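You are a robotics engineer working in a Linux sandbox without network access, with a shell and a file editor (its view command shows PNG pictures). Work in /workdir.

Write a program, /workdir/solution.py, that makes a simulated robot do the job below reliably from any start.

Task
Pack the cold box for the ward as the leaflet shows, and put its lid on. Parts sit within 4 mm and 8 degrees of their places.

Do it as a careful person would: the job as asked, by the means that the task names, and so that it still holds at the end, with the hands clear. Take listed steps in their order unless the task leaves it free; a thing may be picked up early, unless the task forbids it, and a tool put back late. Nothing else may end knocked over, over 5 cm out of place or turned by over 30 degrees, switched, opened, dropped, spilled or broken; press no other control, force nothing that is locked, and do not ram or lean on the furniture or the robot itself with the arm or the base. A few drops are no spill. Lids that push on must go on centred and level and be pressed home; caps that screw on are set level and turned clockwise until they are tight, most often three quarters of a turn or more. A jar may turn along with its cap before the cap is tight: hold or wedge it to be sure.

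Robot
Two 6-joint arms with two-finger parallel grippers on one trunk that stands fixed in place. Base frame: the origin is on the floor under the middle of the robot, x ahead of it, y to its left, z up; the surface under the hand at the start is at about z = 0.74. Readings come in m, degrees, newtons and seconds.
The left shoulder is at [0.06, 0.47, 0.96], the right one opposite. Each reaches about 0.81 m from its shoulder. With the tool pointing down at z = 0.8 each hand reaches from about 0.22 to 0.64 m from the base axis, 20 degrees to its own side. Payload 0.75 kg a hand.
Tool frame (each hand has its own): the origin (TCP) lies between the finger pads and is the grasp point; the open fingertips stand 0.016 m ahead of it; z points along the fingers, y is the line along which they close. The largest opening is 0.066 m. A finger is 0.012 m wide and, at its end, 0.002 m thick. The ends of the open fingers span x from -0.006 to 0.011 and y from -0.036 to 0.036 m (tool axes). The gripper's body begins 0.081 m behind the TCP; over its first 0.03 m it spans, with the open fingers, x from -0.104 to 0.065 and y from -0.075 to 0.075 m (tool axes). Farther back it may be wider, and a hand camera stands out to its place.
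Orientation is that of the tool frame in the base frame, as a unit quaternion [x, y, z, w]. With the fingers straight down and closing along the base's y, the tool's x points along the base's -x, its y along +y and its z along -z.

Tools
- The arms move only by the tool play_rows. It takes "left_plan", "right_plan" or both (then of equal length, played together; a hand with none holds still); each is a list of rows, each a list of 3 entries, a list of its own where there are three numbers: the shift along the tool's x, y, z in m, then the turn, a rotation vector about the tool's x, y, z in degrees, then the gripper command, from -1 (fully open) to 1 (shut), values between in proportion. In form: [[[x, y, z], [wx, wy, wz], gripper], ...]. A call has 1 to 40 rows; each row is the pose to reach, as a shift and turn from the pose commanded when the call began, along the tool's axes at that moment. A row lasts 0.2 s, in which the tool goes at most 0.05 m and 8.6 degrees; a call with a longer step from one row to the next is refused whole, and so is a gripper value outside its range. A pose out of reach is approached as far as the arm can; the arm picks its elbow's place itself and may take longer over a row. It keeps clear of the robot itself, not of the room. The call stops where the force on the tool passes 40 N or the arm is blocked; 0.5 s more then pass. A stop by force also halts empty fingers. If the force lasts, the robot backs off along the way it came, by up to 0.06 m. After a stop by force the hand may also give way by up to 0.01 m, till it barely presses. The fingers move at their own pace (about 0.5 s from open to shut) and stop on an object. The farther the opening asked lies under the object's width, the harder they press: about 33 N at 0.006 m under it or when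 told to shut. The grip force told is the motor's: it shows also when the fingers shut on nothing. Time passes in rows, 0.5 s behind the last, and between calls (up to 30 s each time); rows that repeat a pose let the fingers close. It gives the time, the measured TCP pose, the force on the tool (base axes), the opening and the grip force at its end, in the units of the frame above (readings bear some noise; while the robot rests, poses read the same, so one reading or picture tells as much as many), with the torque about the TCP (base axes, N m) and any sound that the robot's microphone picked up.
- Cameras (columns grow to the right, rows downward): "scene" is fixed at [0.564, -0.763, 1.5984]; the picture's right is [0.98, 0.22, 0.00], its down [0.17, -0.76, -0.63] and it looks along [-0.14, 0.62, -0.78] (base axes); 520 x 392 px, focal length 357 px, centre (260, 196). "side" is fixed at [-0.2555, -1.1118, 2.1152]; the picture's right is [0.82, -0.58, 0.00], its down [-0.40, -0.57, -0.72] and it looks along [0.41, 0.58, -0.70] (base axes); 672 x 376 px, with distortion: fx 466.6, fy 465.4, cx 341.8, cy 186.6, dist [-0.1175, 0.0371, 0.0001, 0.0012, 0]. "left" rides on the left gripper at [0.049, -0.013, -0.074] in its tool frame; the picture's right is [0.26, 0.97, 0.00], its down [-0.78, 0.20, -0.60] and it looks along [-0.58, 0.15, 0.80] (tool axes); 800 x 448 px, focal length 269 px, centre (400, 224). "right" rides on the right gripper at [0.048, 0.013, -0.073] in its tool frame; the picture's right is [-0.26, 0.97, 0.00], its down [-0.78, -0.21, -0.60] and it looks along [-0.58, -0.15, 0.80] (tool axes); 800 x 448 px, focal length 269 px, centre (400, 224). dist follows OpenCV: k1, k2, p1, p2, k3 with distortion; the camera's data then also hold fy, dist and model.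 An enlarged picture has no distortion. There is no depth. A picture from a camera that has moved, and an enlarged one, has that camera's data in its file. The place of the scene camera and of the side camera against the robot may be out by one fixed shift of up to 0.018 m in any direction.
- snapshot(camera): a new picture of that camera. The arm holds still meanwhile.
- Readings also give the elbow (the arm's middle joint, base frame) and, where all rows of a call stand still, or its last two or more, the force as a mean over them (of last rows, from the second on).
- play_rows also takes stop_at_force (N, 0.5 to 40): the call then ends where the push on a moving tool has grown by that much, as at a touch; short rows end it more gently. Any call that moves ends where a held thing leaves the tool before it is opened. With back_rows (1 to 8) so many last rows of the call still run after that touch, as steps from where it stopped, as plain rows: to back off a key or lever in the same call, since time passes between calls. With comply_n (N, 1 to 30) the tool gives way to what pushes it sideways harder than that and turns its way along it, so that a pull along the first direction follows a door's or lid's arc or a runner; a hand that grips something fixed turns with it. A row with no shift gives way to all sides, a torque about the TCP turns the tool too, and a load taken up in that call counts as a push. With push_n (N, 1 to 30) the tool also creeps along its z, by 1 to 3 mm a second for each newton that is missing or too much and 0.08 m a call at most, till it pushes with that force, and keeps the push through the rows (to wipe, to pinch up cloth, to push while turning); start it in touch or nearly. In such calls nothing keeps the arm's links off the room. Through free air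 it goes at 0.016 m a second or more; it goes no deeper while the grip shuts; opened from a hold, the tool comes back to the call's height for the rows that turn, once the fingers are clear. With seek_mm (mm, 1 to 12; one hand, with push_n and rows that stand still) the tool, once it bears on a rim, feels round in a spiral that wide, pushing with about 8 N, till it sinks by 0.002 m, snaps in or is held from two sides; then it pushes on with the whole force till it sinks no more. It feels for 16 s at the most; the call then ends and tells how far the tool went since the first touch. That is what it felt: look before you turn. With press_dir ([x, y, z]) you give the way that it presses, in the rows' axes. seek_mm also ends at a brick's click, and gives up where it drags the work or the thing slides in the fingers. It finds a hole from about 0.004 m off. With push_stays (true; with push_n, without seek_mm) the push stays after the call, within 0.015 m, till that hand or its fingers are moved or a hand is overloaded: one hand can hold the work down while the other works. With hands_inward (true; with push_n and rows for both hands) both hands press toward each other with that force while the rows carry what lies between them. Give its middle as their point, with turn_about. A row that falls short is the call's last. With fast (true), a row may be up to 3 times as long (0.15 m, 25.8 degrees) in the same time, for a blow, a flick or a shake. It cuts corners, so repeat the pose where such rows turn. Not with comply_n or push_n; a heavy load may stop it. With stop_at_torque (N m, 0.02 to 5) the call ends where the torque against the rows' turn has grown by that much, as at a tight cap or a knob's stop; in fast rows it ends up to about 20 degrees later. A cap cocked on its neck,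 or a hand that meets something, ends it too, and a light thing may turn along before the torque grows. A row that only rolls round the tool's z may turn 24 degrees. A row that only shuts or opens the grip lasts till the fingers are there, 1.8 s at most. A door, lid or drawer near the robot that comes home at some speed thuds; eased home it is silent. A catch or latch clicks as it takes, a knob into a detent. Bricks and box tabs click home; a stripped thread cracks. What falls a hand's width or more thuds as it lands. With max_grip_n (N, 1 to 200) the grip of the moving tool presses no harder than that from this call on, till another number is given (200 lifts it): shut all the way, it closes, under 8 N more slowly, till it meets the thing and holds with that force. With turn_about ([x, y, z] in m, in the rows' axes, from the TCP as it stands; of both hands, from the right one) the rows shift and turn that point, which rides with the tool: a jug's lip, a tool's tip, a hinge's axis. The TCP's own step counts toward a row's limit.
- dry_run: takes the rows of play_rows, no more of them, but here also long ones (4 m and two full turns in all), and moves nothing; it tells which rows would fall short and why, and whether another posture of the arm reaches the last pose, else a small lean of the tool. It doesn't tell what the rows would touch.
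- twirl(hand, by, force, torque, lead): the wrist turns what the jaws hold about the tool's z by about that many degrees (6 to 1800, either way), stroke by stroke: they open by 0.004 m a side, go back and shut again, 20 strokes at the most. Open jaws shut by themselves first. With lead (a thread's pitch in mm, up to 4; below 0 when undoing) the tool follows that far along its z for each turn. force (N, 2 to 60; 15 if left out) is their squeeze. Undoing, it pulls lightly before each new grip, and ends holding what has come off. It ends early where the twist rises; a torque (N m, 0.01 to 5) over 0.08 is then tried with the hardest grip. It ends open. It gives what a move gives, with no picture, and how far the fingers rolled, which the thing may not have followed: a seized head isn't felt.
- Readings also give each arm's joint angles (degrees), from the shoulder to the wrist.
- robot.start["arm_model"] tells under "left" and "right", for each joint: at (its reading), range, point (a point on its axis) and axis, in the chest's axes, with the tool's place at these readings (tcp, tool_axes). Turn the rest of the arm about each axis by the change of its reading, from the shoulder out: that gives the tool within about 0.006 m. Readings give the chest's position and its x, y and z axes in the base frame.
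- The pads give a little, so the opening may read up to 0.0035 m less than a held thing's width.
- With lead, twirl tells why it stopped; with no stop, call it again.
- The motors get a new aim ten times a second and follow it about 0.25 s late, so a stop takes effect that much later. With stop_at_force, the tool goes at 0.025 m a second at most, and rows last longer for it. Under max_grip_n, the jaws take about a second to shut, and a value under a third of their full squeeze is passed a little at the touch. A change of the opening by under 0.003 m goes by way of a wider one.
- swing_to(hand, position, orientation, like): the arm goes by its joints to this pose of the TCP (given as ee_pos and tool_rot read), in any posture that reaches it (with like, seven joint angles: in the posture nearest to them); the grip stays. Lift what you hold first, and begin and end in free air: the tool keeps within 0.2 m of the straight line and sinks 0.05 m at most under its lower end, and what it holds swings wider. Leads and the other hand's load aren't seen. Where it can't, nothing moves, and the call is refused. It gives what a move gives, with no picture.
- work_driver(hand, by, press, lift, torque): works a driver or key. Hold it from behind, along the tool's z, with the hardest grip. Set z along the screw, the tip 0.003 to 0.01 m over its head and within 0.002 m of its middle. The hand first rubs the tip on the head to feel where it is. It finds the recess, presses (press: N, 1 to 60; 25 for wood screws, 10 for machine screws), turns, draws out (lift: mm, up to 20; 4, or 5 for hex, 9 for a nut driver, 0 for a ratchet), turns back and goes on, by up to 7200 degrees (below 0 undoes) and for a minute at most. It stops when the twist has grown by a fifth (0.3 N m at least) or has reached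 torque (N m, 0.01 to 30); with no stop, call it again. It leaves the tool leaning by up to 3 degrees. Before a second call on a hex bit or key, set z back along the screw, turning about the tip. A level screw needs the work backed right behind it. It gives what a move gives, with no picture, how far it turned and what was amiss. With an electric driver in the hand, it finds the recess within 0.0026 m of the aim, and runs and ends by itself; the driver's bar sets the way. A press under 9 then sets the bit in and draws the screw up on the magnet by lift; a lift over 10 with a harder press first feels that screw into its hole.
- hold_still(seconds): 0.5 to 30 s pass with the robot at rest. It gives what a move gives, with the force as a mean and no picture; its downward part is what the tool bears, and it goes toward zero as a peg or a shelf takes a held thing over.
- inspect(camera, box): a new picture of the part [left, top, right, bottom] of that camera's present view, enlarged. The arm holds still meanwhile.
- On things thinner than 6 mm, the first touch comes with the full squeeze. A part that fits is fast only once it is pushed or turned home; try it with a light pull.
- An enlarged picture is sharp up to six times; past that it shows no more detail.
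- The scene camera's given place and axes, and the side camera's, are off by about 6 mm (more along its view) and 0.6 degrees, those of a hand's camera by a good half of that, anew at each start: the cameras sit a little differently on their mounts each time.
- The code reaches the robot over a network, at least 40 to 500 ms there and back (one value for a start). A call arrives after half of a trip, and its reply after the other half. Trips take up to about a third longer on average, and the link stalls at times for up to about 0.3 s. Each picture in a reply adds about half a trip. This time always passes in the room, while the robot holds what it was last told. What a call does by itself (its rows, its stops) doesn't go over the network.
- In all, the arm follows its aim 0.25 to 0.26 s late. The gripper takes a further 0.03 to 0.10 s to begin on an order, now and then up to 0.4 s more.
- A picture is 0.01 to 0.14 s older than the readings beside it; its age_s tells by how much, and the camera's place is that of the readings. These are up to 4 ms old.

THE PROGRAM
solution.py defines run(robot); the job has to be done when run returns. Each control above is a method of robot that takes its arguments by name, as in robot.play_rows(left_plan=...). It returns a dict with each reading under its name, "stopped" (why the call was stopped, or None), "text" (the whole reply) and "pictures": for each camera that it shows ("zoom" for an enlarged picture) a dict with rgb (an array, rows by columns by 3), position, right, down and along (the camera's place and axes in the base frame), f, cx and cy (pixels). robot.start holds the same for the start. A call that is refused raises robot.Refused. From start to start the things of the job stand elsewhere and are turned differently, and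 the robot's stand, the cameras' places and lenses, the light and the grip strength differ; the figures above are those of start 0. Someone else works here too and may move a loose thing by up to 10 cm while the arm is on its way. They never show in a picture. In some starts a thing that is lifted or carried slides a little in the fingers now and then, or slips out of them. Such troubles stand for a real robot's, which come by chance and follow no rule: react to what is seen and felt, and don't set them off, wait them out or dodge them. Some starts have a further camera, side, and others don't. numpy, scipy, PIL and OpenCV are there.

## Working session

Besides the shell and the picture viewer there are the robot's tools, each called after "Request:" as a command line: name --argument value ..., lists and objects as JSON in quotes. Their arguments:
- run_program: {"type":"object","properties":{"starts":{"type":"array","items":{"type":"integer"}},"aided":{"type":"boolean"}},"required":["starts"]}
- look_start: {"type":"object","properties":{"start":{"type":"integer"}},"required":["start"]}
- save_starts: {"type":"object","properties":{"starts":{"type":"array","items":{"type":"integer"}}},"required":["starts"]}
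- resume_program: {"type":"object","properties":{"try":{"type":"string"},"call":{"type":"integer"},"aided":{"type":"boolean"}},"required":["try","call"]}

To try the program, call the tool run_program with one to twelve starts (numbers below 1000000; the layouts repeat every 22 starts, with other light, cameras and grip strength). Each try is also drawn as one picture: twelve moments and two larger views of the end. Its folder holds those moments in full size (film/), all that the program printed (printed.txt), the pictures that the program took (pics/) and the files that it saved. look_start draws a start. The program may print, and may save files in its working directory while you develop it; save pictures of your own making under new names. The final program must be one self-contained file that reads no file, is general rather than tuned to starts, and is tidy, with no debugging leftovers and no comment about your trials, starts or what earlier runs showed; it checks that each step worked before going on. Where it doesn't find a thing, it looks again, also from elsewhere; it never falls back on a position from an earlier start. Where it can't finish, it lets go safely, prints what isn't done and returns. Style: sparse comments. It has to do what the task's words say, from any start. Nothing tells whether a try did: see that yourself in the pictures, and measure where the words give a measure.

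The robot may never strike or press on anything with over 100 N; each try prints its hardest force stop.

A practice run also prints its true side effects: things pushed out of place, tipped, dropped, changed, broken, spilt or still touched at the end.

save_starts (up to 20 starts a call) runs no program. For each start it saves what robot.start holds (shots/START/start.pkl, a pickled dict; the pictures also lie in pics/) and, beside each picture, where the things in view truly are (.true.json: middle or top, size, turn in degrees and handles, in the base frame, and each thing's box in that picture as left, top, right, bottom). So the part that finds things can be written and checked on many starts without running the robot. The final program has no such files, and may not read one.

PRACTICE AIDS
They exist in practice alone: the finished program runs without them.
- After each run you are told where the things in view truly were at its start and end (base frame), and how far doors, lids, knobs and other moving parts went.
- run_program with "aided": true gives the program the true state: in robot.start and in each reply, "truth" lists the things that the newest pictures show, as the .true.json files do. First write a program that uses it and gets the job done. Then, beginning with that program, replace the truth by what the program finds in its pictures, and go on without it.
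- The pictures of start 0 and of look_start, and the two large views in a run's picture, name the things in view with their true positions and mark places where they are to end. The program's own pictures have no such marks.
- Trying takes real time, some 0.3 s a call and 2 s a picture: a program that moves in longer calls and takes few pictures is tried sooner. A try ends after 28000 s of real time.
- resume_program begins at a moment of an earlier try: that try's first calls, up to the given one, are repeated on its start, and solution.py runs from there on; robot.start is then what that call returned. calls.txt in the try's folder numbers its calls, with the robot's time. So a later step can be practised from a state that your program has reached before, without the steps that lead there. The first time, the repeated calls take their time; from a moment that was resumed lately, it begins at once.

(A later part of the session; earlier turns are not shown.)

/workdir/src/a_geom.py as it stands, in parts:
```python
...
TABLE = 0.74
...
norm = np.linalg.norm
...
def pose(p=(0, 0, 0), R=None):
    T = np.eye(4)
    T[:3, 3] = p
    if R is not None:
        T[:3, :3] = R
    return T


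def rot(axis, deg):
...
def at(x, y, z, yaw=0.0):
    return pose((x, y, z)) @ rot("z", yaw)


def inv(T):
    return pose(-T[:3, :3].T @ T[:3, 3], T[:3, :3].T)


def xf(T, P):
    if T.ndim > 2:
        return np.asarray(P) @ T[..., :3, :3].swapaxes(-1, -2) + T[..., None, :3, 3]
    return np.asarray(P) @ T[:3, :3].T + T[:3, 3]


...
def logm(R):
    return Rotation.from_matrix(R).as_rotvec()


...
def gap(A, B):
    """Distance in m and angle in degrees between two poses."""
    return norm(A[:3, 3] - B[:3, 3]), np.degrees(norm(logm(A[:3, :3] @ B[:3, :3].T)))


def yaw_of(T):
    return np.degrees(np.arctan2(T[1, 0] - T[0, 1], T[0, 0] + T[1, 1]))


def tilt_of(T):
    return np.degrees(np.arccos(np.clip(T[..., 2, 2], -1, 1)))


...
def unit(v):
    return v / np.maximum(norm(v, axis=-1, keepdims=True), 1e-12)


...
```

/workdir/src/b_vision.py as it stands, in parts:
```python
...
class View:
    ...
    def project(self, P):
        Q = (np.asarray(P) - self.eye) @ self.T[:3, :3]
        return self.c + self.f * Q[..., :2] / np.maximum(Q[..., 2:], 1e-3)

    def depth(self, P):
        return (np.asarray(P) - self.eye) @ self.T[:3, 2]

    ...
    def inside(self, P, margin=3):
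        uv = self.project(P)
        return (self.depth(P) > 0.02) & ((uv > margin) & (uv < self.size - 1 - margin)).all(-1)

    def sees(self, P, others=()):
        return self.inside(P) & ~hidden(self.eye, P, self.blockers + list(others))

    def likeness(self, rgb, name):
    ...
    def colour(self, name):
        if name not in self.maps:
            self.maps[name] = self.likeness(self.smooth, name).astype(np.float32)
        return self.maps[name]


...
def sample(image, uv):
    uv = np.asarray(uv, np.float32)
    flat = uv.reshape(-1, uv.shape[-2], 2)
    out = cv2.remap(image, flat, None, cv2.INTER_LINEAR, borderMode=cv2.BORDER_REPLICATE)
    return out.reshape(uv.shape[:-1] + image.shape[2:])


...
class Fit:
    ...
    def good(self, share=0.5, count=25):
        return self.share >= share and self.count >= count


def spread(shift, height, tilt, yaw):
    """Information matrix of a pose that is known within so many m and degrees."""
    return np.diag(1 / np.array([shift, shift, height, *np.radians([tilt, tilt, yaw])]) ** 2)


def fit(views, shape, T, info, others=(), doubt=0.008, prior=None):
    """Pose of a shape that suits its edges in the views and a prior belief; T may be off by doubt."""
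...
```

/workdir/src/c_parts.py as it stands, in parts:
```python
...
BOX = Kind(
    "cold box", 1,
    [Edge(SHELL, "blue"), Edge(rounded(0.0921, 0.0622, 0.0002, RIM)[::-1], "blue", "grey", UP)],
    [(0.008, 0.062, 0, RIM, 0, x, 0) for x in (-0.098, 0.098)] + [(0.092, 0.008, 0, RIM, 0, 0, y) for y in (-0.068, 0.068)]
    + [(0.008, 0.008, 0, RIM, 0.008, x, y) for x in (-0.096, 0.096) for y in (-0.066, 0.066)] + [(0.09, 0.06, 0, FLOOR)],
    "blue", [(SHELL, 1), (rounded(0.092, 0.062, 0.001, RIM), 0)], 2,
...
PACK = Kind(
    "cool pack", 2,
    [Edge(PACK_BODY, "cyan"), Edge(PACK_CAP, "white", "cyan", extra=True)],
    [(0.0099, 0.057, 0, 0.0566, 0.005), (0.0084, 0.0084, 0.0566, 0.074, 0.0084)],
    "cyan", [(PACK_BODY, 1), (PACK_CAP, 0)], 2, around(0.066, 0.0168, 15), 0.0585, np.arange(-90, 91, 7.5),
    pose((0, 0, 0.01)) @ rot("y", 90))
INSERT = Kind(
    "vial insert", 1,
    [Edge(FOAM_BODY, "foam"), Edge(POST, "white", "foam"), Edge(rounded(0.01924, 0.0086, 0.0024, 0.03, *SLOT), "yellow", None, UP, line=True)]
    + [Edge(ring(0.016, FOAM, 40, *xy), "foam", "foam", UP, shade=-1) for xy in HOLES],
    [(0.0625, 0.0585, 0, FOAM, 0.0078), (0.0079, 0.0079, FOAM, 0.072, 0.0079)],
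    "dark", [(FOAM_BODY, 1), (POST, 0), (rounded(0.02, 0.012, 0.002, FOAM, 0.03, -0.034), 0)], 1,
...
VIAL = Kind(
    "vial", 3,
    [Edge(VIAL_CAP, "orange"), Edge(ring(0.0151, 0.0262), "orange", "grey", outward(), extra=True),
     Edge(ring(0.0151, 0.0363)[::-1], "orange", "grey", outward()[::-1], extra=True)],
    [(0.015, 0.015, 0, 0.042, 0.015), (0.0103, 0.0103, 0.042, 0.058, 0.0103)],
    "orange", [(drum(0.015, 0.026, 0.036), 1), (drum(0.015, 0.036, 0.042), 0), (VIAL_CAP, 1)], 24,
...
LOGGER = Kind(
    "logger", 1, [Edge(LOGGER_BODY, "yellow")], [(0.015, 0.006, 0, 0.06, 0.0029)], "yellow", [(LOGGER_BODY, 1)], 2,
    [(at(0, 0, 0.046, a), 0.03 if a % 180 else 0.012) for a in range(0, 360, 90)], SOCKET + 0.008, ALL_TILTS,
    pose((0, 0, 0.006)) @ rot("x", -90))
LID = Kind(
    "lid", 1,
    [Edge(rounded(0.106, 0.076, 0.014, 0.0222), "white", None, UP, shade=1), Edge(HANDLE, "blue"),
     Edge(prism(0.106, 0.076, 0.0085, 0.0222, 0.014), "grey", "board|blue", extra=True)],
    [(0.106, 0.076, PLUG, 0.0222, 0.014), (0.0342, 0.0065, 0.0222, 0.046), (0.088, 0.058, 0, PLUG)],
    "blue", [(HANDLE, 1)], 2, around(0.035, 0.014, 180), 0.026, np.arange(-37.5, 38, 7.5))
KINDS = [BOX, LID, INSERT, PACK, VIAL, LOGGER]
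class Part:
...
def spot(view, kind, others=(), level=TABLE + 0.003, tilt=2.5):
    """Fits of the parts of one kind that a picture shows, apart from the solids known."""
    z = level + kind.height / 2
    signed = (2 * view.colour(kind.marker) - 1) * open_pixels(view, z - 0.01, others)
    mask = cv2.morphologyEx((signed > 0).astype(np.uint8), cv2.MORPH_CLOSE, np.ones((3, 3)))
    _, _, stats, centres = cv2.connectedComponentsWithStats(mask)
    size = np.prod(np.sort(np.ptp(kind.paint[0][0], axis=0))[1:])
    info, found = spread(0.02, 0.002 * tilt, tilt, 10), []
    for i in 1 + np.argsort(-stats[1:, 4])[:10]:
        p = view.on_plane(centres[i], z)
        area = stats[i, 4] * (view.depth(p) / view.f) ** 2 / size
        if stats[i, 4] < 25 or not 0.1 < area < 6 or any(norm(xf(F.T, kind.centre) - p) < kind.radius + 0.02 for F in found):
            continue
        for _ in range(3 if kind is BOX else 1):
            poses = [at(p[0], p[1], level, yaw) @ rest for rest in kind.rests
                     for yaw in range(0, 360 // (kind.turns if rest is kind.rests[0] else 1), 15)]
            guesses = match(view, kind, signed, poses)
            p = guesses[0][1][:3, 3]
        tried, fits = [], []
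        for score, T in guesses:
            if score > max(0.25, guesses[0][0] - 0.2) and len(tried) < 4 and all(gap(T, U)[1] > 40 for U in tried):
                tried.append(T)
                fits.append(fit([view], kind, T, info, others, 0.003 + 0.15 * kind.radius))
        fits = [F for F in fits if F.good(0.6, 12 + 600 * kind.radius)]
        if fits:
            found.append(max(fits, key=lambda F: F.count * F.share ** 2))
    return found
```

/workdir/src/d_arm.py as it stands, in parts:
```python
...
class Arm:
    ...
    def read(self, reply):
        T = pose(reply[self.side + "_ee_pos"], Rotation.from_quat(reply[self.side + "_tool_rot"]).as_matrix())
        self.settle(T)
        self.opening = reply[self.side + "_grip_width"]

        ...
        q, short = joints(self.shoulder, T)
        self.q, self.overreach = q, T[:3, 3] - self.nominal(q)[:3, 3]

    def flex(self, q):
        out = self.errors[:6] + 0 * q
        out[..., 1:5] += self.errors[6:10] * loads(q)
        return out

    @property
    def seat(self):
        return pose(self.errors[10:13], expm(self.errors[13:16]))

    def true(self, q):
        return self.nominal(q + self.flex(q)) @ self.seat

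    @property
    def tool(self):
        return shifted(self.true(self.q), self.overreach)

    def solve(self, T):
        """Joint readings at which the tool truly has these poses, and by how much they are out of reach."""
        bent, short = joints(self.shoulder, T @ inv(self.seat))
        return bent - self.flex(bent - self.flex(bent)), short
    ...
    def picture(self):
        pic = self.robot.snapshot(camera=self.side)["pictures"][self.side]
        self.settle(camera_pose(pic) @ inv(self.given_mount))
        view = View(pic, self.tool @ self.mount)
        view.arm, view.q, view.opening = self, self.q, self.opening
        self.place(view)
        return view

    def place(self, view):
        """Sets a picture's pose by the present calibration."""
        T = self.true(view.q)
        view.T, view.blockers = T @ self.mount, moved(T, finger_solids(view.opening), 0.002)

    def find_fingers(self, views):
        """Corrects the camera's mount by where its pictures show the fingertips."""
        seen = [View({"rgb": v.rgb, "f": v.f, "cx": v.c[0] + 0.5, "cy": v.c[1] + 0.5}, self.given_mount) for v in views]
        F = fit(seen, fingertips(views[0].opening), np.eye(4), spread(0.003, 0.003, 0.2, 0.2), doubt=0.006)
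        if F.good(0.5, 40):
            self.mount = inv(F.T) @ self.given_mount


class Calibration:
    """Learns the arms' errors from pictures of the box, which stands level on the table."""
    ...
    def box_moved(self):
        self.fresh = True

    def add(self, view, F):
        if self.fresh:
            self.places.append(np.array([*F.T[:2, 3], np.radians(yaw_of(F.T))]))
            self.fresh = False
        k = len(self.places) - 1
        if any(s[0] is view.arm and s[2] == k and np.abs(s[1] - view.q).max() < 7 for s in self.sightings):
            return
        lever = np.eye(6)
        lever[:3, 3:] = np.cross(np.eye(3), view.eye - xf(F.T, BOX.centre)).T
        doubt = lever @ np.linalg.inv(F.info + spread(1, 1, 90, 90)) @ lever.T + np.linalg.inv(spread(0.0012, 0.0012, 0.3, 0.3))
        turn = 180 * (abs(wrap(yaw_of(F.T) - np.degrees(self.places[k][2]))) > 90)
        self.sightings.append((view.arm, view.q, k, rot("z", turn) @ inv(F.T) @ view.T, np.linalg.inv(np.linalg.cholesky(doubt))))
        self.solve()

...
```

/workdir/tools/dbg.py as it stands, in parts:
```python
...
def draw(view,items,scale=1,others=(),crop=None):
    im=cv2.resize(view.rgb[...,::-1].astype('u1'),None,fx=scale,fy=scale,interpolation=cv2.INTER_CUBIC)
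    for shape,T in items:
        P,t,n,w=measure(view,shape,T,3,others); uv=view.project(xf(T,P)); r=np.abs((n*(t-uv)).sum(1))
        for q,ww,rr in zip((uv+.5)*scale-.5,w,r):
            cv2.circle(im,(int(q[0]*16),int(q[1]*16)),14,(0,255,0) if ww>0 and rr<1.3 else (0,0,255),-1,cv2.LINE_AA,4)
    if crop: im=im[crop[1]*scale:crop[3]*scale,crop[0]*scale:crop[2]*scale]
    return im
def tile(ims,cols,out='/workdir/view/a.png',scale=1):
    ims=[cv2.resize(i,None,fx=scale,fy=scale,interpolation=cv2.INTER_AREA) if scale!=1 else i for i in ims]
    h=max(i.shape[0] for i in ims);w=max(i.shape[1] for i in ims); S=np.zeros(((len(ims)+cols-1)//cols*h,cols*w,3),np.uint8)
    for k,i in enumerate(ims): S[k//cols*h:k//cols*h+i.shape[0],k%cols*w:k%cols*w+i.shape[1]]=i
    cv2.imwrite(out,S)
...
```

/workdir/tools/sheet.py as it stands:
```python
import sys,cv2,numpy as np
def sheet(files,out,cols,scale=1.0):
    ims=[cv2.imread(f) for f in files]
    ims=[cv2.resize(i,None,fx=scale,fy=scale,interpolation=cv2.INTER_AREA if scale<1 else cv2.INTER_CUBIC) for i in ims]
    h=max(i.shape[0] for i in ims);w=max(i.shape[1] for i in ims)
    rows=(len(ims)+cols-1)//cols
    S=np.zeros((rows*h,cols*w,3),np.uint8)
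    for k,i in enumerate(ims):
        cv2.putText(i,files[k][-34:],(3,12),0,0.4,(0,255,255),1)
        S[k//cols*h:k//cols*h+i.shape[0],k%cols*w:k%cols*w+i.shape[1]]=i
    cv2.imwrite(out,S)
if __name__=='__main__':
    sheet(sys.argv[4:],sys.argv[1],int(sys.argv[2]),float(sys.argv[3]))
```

View /workdir/view/map.png

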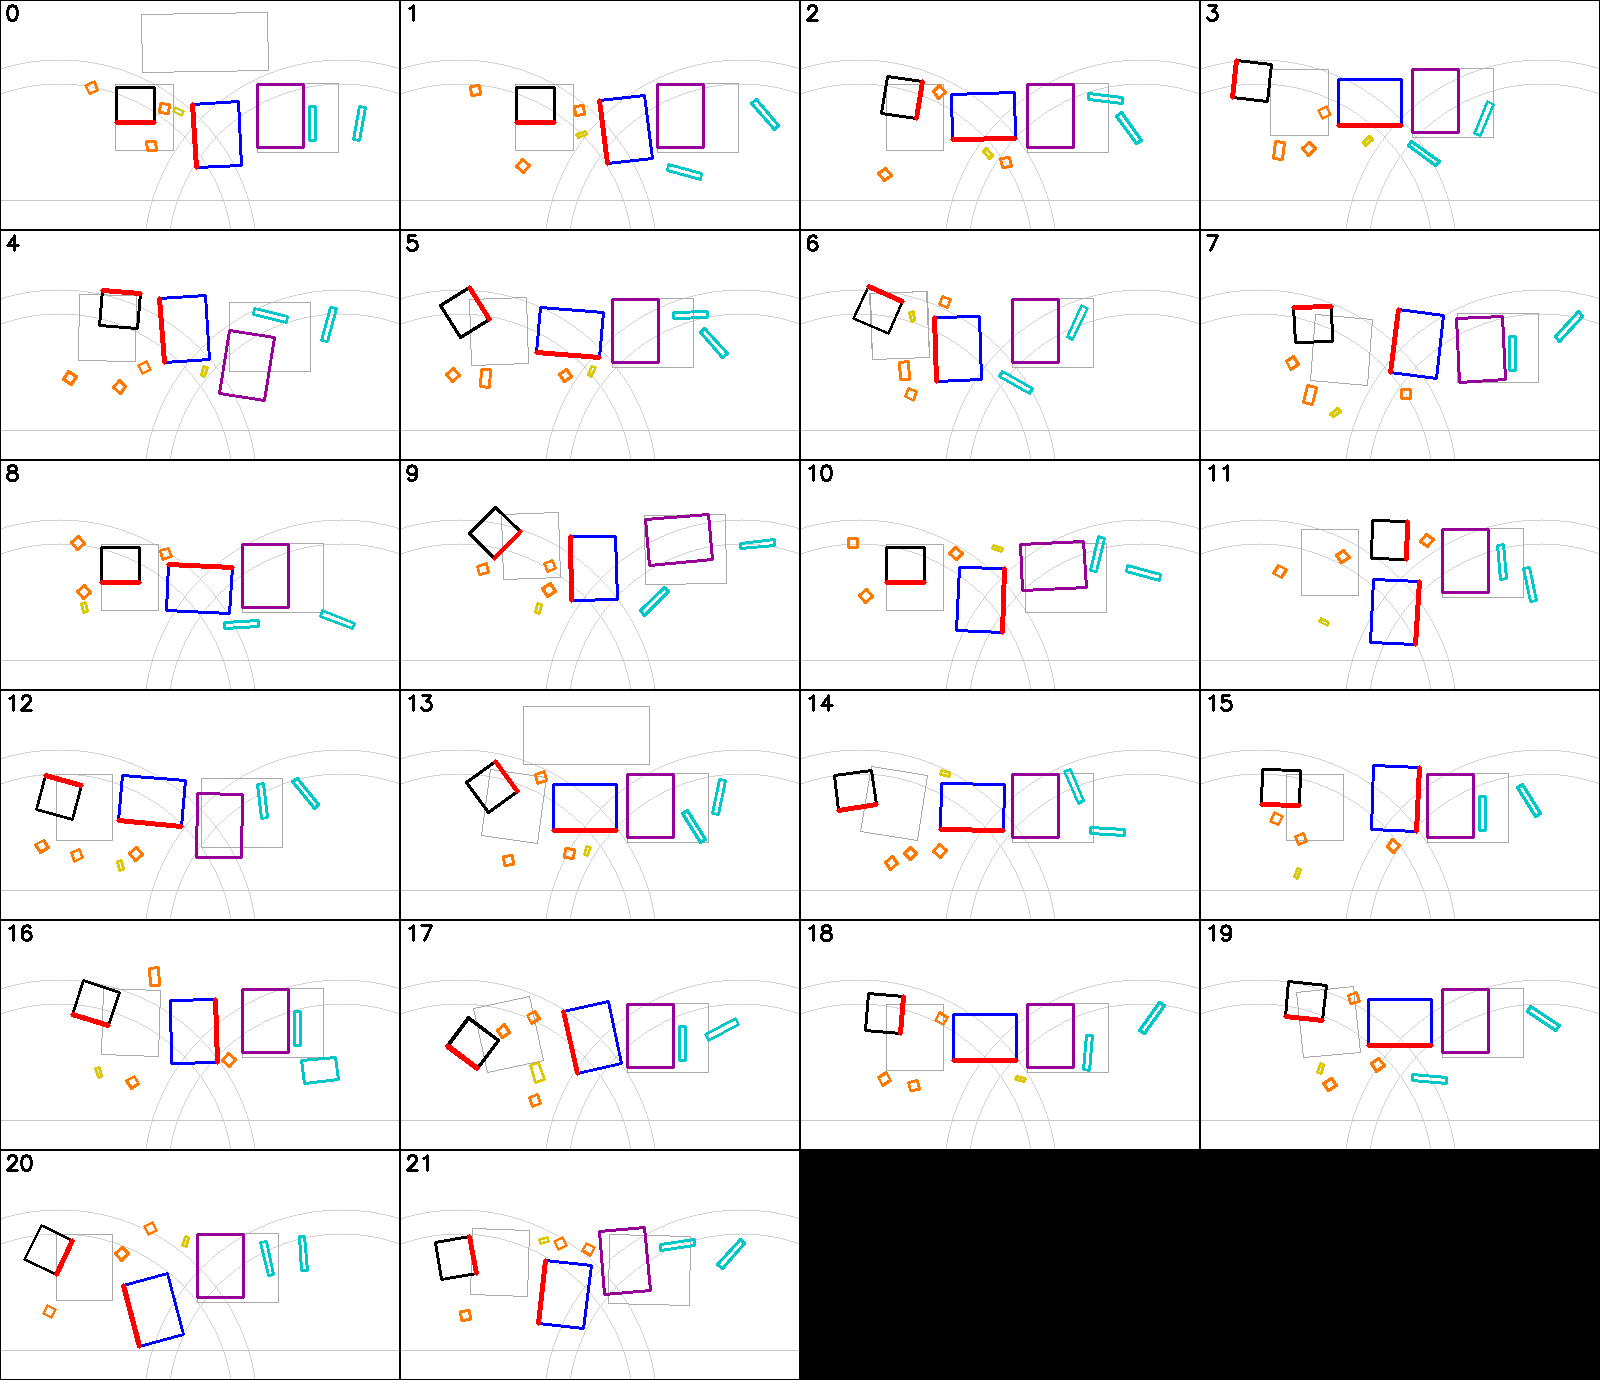

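```bash
cd /workdir && python3 tools/sheet.py view/a.png 3 0.72 runs/011_start16/pics/000_left.png runs/011_start16/pics/000_right.png $(ls runs/011_start16/pics/*.png | grep -v 000_)
```

```text
(no output)
```

View /workdir/view/a.png

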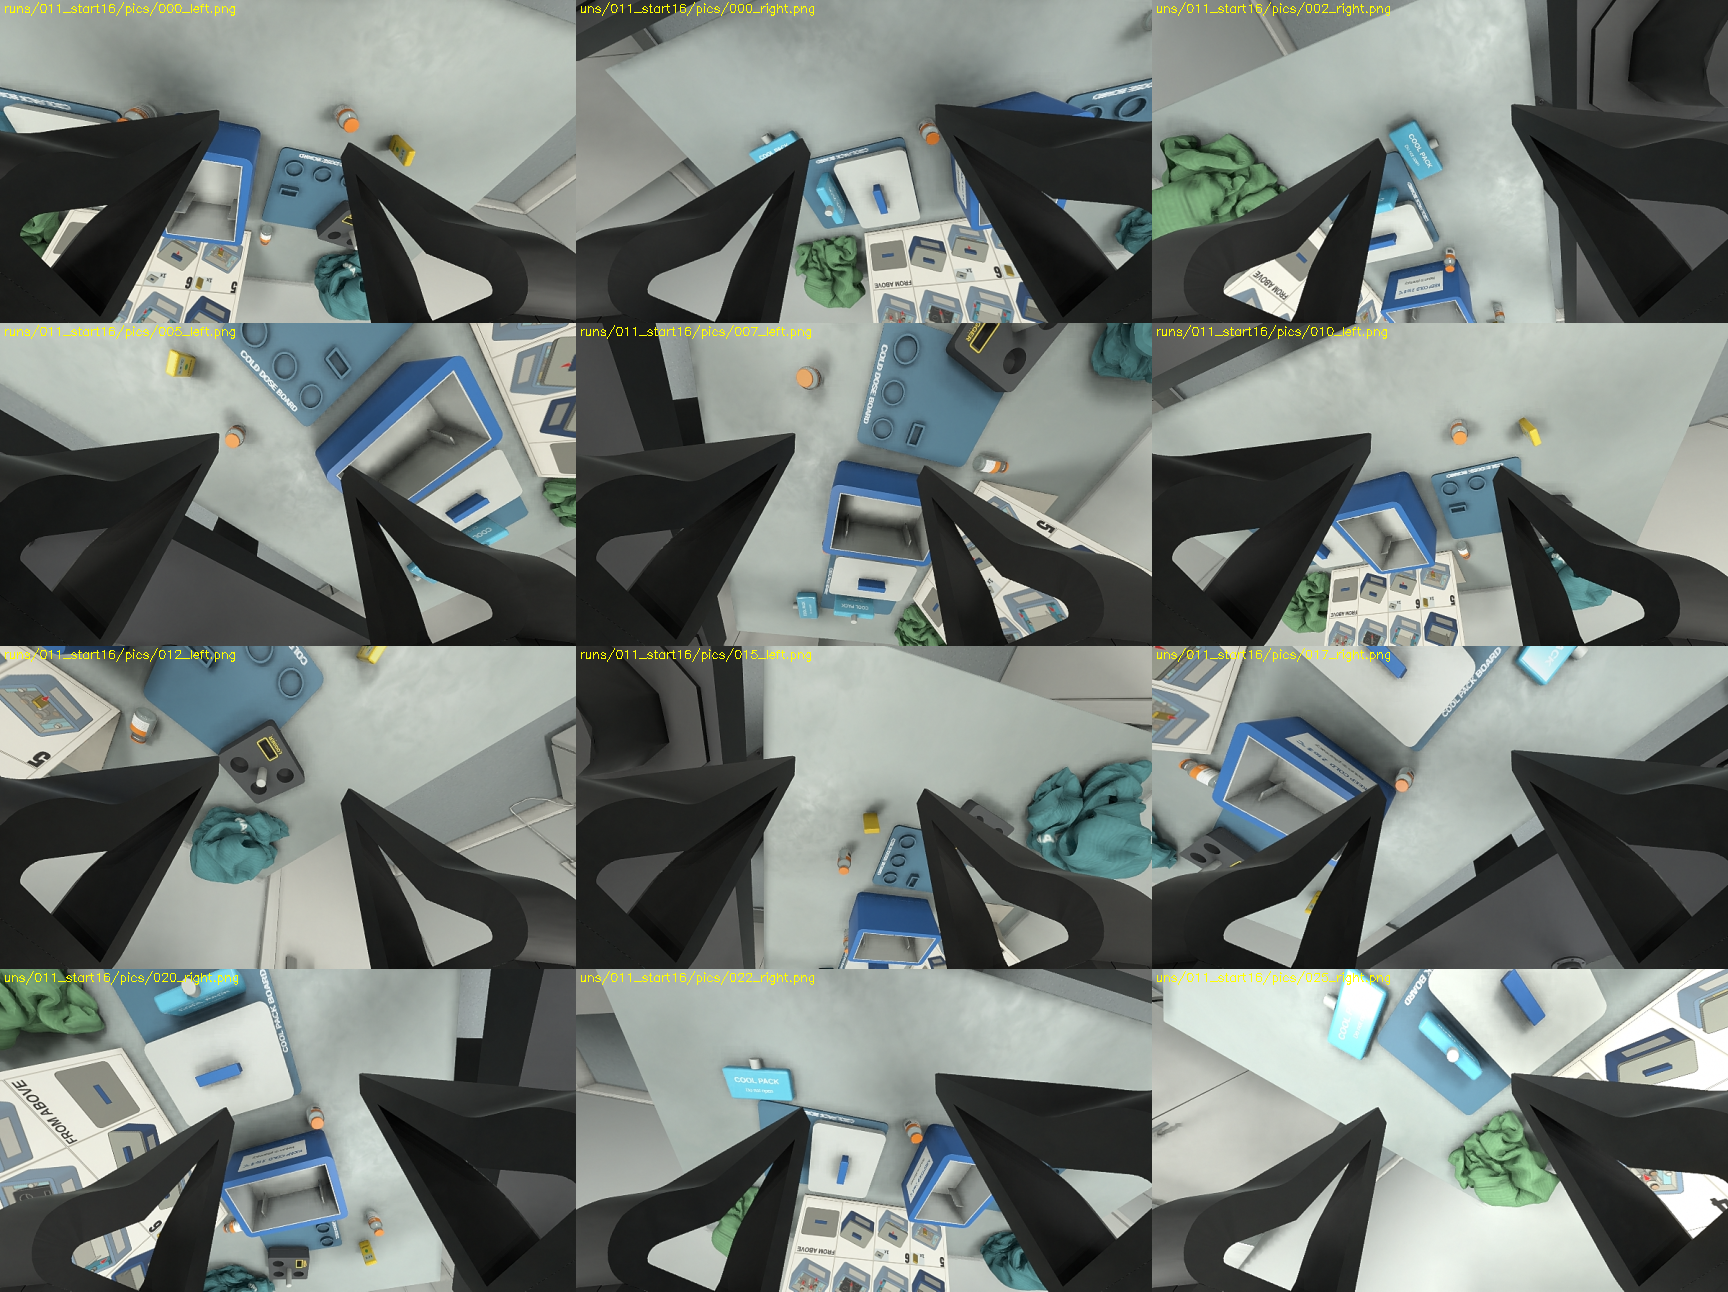

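```bash
cd /workdir && cat tools/t11.py; cat tools/rect.py; cat tools/map.py; python3 tools/sheet.py view/a.png 4 0.8 $(for s in 0 1 2 3 4 6 7 9 10 12 13 14; do ls shots/$s/pics/*_scene.png; done)
```

```text
exec(open('/workdir/tools/dbg.py').read())
class R: start=pickle.load(open('shots/11/start.pkl','rb'))
A=Arm(R,'left'); print(A.q,gap(A.tool,tcp(R.start,'left')))
q=np.array([20,30,60,35,50,-70.]);T=A.nominal(q);print(joints(A.shoulder,T))
F=np.array(links(A.shoulder,q)); z=T[:3,2]; print(loads(q),[F[i,:3,'xyz'.index(JOINTS[i])]@np.cross(z,-UP) for i in(3,4)])
# coverage search
X,Y=np.meshgrid(np.arange(.28,.76,.02),np.arange(-.12,.62,.02),indexing='ij'); P=np.stack([X.ravel(),Y.ravel(),0*X.ravel()+.77],1)
pic=R.start['pictures']['left']; v=View(pic); FS=finger_solids(.066)
cands=[]
for x in(.28,.34,.4,.46,.52):
  for y in(.1,.2,.3,.4,.5,.6):
    for z in(1.02,1.1):
      for yaw in range(-150,121,30):
        for p in(-10,5,20):
            T=at(x,y,z,yaw)@DOWN@rot('y',-p); c=A.strain(T)
            if c>1.5: continue
            v.T=T@A.mount; v.blockers=moved(T,FS,.006); ok=v.inside(P,20); ok[ok]=~hidden(v.eye,P[ok],v.blockers)
            d=P-v.eye; r=norm(d,axis=1); qual=ok*np.clip((.58-r)/.15,0,1)*np.clip((-d[:,2]/r-.5)/.2,0,1)
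            cands.append(((x,y,z,yaw,p),qual))
Q=np.array([c[1] for c in cands]); print(len(cands))
for n in(3,4):
  sel=list(range(n))
  val=lambda S:(1-np.exp(-1.5*S)).mean(-1)
  best=None
  for seed in range(6):
    sel=list(np.random.RandomState(seed).choice(len(Q),n))
    for it in range(12):
        i=it%n; sel[i]=int(val(Q+sum(Q[j] for k,j in enumerate(sel) if k!=i)).argmax())
    if best is None or val(Q[sel].sum(0))>best[0]: best=(val(Q[sel].sum(0)),sel)
  print(best[0],[cands[j][0] for j in best[1]])
  for row in Q[best[1]].sum(0).reshape(X.shape)[::-2,::-1]: print(''.join('%d'%min(9,round(2*x)) for x in row))
import numpy as np,cv2,pickle
from scipy.spatial.transform import Rotation as Rot
def proj(p,X):
    d=X-p['position']; z=d@p['along']
    return np.stack([p['cx']+p['f']*(d@p['right'])/z,p['cy']+p['f']*(d@p['down'])/z],-1)
def rect(p,O,a,b,ra,rb,res,grid=.01):
    A,B=np.meshgrid(np.arange(ra[0],ra[1],res),np.arange(rb[0],rb[1],res))
    u=proj(p,O+A[...,None]*a+B[...,None]*b).astype('f4')-.5
    im=cv2.remap(p['rgb'][...,::-1].copy(),u[...,0],u[...,1],cv2.INTER_CUBIC)
    ov=im.copy()
    for x in np.arange(np.ceil(ra[0]/grid),ra[1]/grid):
        c=int(round((x*grid-ra[0])/res)); cv2.line(ov,(c,0),(c,9999),(0,0,255) if x==0 else (0,255,255),1); cv2.putText(im,'%d'%round(x*grid*1000),(c+1,10),0,.33,(255,0,255))
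    for y in np.arange(np.ceil(rb[0]/grid),rb[1]/grid):
        c=int(round((y*grid-rb[0])/res)); cv2.line(ov,(0,c),(9999,c),(0,0,255) if y==0 else (0,255,255),1); cv2.putText(im,'%d'%round(y*grid*1000),(1,c-1),0,.33,(255,0,255))
    return cv2.addWeighted(im,.75,ov,.25,0)
def pics(run): return [e for e in pickle.load(open(f'runs/{run}/log.pkl','rb')) if e['kind']=='pic']
import json,glob,cv2,numpy as np,sys
ims=[]
for s in range(22):
    seen={}
    for f in glob.glob(f'shots/{s}/pics/*.true.json')+glob.glob(f'shots/{s+22}/pics/*.true.json'):
        d=json.load(open(f)); d=d if isinstance(d,list) else d.get('things',d)
        for t in d: seen[(t['name'],tuple(np.round(t['centre'],2)))]=t
    im=np.full((230,400,3),255,np.uint8); k=300
    px=lambda x,y:(int(200-y*k),int(230-(x-.15)*k))
    for sy in(.47,-.47):
        for r in(.58,.66): cv2.circle(im,px(.06,sy),int(r*k),(210,210,210),1)
    cv2.line(im,px(.25,.7),px(.25,-.7),(200,200,200))
    for t in sorted(seen.values(),key=lambda t:'board' not in t['name']):
        c=t['centre'];a=np.radians(t['yaw']);sz=t['size']
        if 'leaflet' in t['name']: sz=[sz[0],sz[1]]
        if t.get('tilt',0)>45: sz=[sz[2],sz[1]] if 'pack' in t['name'] else [sz[0],sz[2]]
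        R=np.array([[np.cos(a),-np.sin(a)],[np.sin(a),np.cos(a)]])
        P=[px(*(c[:2]+R@[i*sz[0]/2,j*sz[1]/2])) for i,j in((1,1),(-1,1),(-1,-1),(1,-1))]
        col={'cold box':(255,0,0),'cool pack':(200,200,0),'insulin vial':(0,120,255),'temperature logger':(0,200,220),'vial insert':(0,0,0),'cold box lid':(150,0,150)}.get(t['name'],(170,170,170))
        cv2.polylines(im,[np.array(P)],True,col,1 if col==(170,170,170) else 2)
        if t['name'] in('cold box','vial insert'): cv2.line(im,P[2],P[3],(0,0,255),3)
    cv2.putText(im,str(s),(5,20),0,.7,(0,0,0),2); cv2.rectangle(im,(0,0),(399,229),(0,0,0)); ims.append(im)
ims+=[ims[0]*0]*2
cv2.imwrite('view/map.png',np.vstack([np.hstack(ims[i:i+4]) for i in range(0,24,4)]))
```

View /workdir/view/a.png

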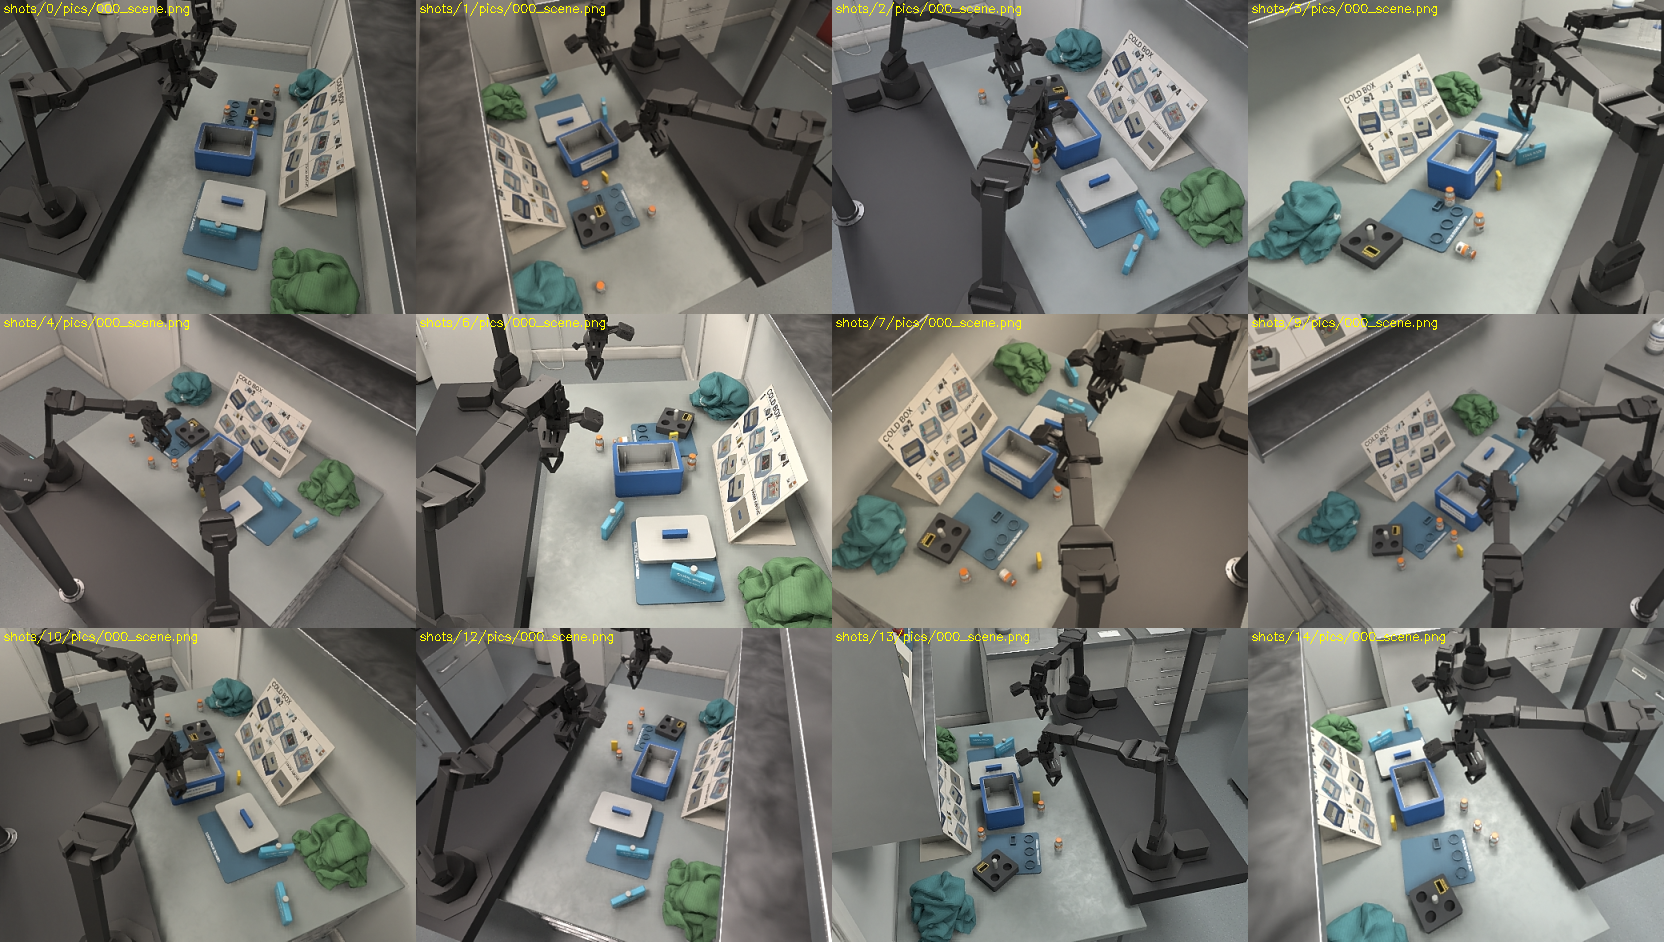

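```bash
cd /workdir && cat > src/e_scene.py <<'E'


# ---------------------------------------------------------------- what stands where

CELL = 0.01
CELLS = np.stack(np.meshgrid(np.arange(0.15, 0.8, CELL), np.arange(-0.7, 0.7, CELL), [TABLE], indexing="ij"), -1)[:, :, 0]


def average(poses, weights):
    w = np.divide(weights, np.sum(weights))
    return pose(w @ np.array(poses)[:, :3, 3], Rotation.from_matrix(np.array(poses)[:, :3, :3]).mean(w).as_matrix())


class Scene:
    def __init__(self, arms):
        self.arms, self.parts, self.box = arms, [], None
        self.calibration = Calibration(arms)
        self.bare = np.zeros(CELLS.shape[:2])

    def of(self, kind):
        return [p for p in self.parts if p.kind is kind]

    def standing(self, without=()):
        return [p for p in self.parts if p not in without and all(p is not a.held for a in self.arms)]

    def solids(self, without=(), grow=0.0):
        return [S for p in self.standing(without) for S in p.solids(grow)]

    def find_box(self, views):
        found = [(v, F) for v in views for F in spot(v, BOX, level=TABLE, tilt=6)]
        groups = [[(v, G) for v, G in found if gap(F.T, G.T)[0] < 0.08] for _, F in found]
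        group = max(groups, key=lambda g: sum(F.count * F.share for _, F in g), default=[])
        if len(group) < 2:
            return
        self.calibration.box_moved()
        for view, F in sorted(group, key=lambda x: -x[1].count):
            self.calibration.add(view, F)
        for view in views:
            view.arm.place(view)
            F = fit([view], BOX, self.calibration.box, spread(0.02, 0.02, 3, 3), doubt=0.025)
            if F.good(0.6, 90):
                self.calibration.add(view, F)
        for view in views:
            view.arm.place(view)
        self.box = Part(BOX, self.calibration.box)
        self.parts = [self.box] + [p for p in self.parts if p.kind is not BOX]

    def label_side(self, views):
        """Positive where the box's label is on its -y side, negative where on the other."""
        P = np.array([(x, -0.076, z) for x in np.linspace(-0.05, 0.05, 11) for z in np.linspace(0.037, 0.068, 5)])
        votes = 0.0
        for view in views:
            for side in (1, -1):
                W = xf(self.box.T, P * [1, side, 1])
                facing = unit(view.eye - W) @ self.box.T[:3, 1] * -side
                ok = view.sees(W, self.solids([self.box])) & (facing > 0.25)
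                if ok.sum() > 15:
                    blue = sample(view.colour("blue"), view.project(W[ok])) > 0.3
                    votes += side * (facing[ok] * (1 - 2 * blue)).sum() / len(P)
        return votes

    def support(self, kind, T, views, others):
        """How well the pictures bear out a part at this pose, and the pose that they suggest."""
        score, poses, weights = 0.0, [], []
        for view in views:
            if view.sees(xf(T, [kind.centre]), others)[0] or kind.radius > 0.05 and view.inside(xf(T, kind.centre)):
                F = fit([view], kind, T, spread(0.01, 0.003, 2.5, 6), others, 0.009)
                score += F.count * (1 - 0.5 / max(F.share, 0.25))
                if F.good(0.5, 10):
                    poses.append(F.T)
                    weights.append(F.count * F.share ** 2 / view.depth(xf(T, kind.centre)) ** 2)
        return (score, average(poses, weights)) if poses else (0.0, T)

    def search(self, kind, views):
        """Adds the missing parts of a kind that the pictures show."""
        others, guesses = self.solids(), []
        for F in sorted((F for v in views for F in spot(v, kind, others)), key=lambda F: -F.count * F.share ** 2):
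            if sum(gap(F.T, T)[0] < 0.012 and F.T[:3, 2] @ T[:3, 2] > 0.9 for T in guesses) < 2:
                guesses.append(F.T)
        for score, T in sorted((self.support(kind, T, views, others) for T in guesses), key=lambda x: -x[0]):
            part = Part(kind, T)
            apart = all(norm(part.centre - p.centre) > 0.028 for p in self.of(kind))
            if DEBUG: print("  ", kind.name, part.centre, round(score), round(tilt_of(T)), apart)
            if score > 8 + 200 * kind.radius and apart and len(self.of(kind)) < kind.count:
                self.parts.append(part)

    def map_ground(self, view):
        """Gathers where the table is bare, and where boards, cloths or its edge are."""
        P = CELLS.reshape(-1, 3)
        ok = view.inside(P) & (norm(P - view.eye, axis=1) < 0.65)
        ok[ok] = view.sees(P[ok], self.solids(grow=0.006))
        if ok.any():
            rgb = sample(view.smooth, view.project(P[ok]))
            grey = (view.likeness(rgb, "grey") > 0.2) & (rgb.max(1) > 0.5 * view.white[2])
            self.bare[ok.reshape(self.bare.shape)] += (2 * grey - 1) / norm(P[ok] - view.eye, axis=1) ** 2
E
python3 - <<'E'
import re
s=open('/workdir/src/d_arm.py').read()
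s=s.replace('''    def add(self, view, F):
        if self.fresh:''','''    @property
    def box(self):
        x, y, yaw = self.places[-1]
        return at(x, y, TABLE, np.degrees(yaw))

    def add(self, view, F):
        if self.fresh:''')
open('/workdir/src/d_arm.py','w').write(s)
s=open('/workdir/src/c_parts.py').read()
s=s.replace('''        fits = [F for F in fits if F.good(0.6, 12 + 600 * kind.radius)]''','''        fits = [F for F in fits if F.good(0.55, 8 + 1.3 * kind.radius * view.f / view.depth(p) / 4)]''')
open('/workdir/src/c_parts.py','w').write(s)
E
cat >> tools/dbg.py <<'E'
DEBUG=False
NAMES={'cold box':BOX,'cool pack':PACK,'insulin vial':VIAL,'temperature logger':LOGGER,'vial insert':INSERT,'cold box lid':LID}
def load(run):
    """log entries with rgb put back"""
    d=glob.glob(f'/workdir/runs/{run}')[0]; L=pickle.load(open(d+'/log.pkl','rb'))
    files=sorted(f for f in glob.glob(d+'/pics/*.png') if not os.path.basename(f).startswith('000_')); k=0
    for e in L:
        for c,p in e['reply']['pictures'].items():
            if e['call']=='start': f=d+f'/pics/000_{c}.png'
            else: f=files[k]; k+=1; assert f.endswith(c+'.png'),(f,c)
            p['file']=f
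    return L
def withrgb(p): return dict(p,rgb=cv2.imread(p['file'])[...,::-1].copy())
class Replay:
    def __init__(s,L):
        s.L=L; s.start=dict(L[0]['reply'],pictures={c:withrgb(p) for c,p in L[0]['reply']['pictures'].items()})
    def snapshot(s,camera): return {'pictures':{camera:withrgb(s.next['reply']['pictures'][camera])}}
def truths(L):
    seen={}
    for e in L:
        for t in e['reply'].get('truth',[]): seen[(t['name'],tuple(np.round(t['centre'],2)))]=t
    return list(seen.values())
E
cat > tools/t12.py <<'E'
import time
exec(open('/workdir/tools/dbg.py').read())
DEBUG='-v' in sys.argv
for s in [a for a in sys.argv[1:] if a!='-v']:
    L=load(f'011_start{s}'); r=Replay(L); arms={h:Arm(r,h) for h in('left','right')}; views=[]; t=time.time()
    for h in arms:
        r.next=L[0]; views.append(arms[h].picture())
    for e in L:
        if e['call']=='snapshot': r.next=e; views.append(arms[e['args']['camera']].picture())
    for a in arms.values():
        a.find_fingers([v for v in views if v.arm is a]); D=inv(a.given_mount)@a.mount; print(a.side,'mount',(a.mount-a.given_mount)[:3,3]*1e3,np.degrees(logm(D[:3,:3])))
    for v in views: v.arm.place(v)
    S=Scene(list(arms.values())); S.find_box(views); lab=S.label_side(views)
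    if lab<0: S.box.T=S.box.T@rot('z',180)
    print('start',s,'sightings',len(S.calibration.sightings),'label %.2f'%lab,'%.1f s'%(time.time()-t))
    for a in arms.values(): print('  ',a.errors[:10].round(1),(a.errors[10:]*1e3).round(1))
    for k in KINDS[1:]: S.search(k,views)
    tr=truths(L)
    for p in S.parts:
        x=min((x for x in tr if NAMES.get(x['name']) is p.kind),key=lambda x:norm(p.centre-x['centre']))
        print('  %-12s'%p.kind.name,((p.centre-x['centre'])*1e3).round(0),'yaw %.0f/%.0f tilt %.0f/%.0f'%(yaw_of(p.T),x['yaw'],tilt_of(p.T),x['tilt']))
    print('  parts',len(S.parts),'%.1f s'%(time.time()-t))
    for v in views: S.map_ground(v)
    ims=[draw(v,[(p.kind,p.T) for p in S.parts],others=[]) for v in views]
    g=cv2.resize(np.clip(128+S.bare*8,0,255).astype('u1')[::-1,::-1],(800,372),interpolation=0)
    tile(ims+[np.dstack([g]*3)],4,scale=.6,out=f'view/s{s}.png')
E
python3 tools/t12.py 16 -v
```

```text
left mount [1.8162 2.3866 2.6506] [ 0.0407  0.0695 -0.0427]
right mount [-1.9045 -2.3892  3.9939] [-0.0083 -0.1715  0.3529]
start 16 sightings 9 label 3.95 1.6 s
   [-0.  -0.3  0.  -1.7 -0.   2.3  0.2  0.   0.1 -0.1] [ 0.6 -1.3  0.2 -2.6 -0.9  0.9]
   [-1.1 -0.1  0.2  1.4  2.3  1.9 -0.2  0.2  0.2  0.1] [ 1.5 -0.5 -0.6  3.7 -2.   0.8]
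   lid [ 0.5737 -0.2241  0.7688] 550 0 True
   lid [ 0.5737 -0.2241  0.7688] 548 0 False
   vial insert [0.6389 0.3408 0.7803] 124 4 True
   vial insert [0.6384 0.3404 0.781 ] 124 4 False
   cool pack [ 0.548  -0.3307  0.7817] 81 0 True
   cool pack [ 0.5481 -0.3308  0.7817] 80 0 False
   cool pack [ 0.4059 -0.4016  0.7517] 36 90 True
   cool pack [ 0.4246 -0.3991  0.7487] 36 90 False
   cool pack [ 0.4242 -0.3976  0.7524] 28 90 False
   vial [0.3748 0.2205 0.7705] 64 0 True
   vial [0.3748 0.2207 0.7699] 62 0 False
   vial [ 0.4446 -0.1002  0.7712] 46 0 True
   vial [ 0.4445 -0.0999  0.7711] 44 0 False
   logger [0.4079 0.3346 0.7708] 64 1 True
   logger [0.4077 0.3344 0.7714] 63 1 False
  cold box     [-4. -5.  0.] yaw 0/1 tilt 0/0
  lid          [-6. -5. -0.] yaw -1/0 tilt 0/0
  vial insert  [-0. -6. -1.] yaw -108/-108 tilt 4/4
  cool pack    [-7. -6. -1.] yaw 90/-90 tilt 0/0
  cool pack    [-10.  -2.   2.] yaw -170/-174 tilt 90/90
  vial         [-1. -3.  2.] yaw 0/30 tilt 0/0
  vial         [-5. -4.  2.] yaw 0/-131 tilt 0/0
  logger       [-0. -3.  1.] yaw 14/15 tilt 1/0
  parts 8 7.2 s
```

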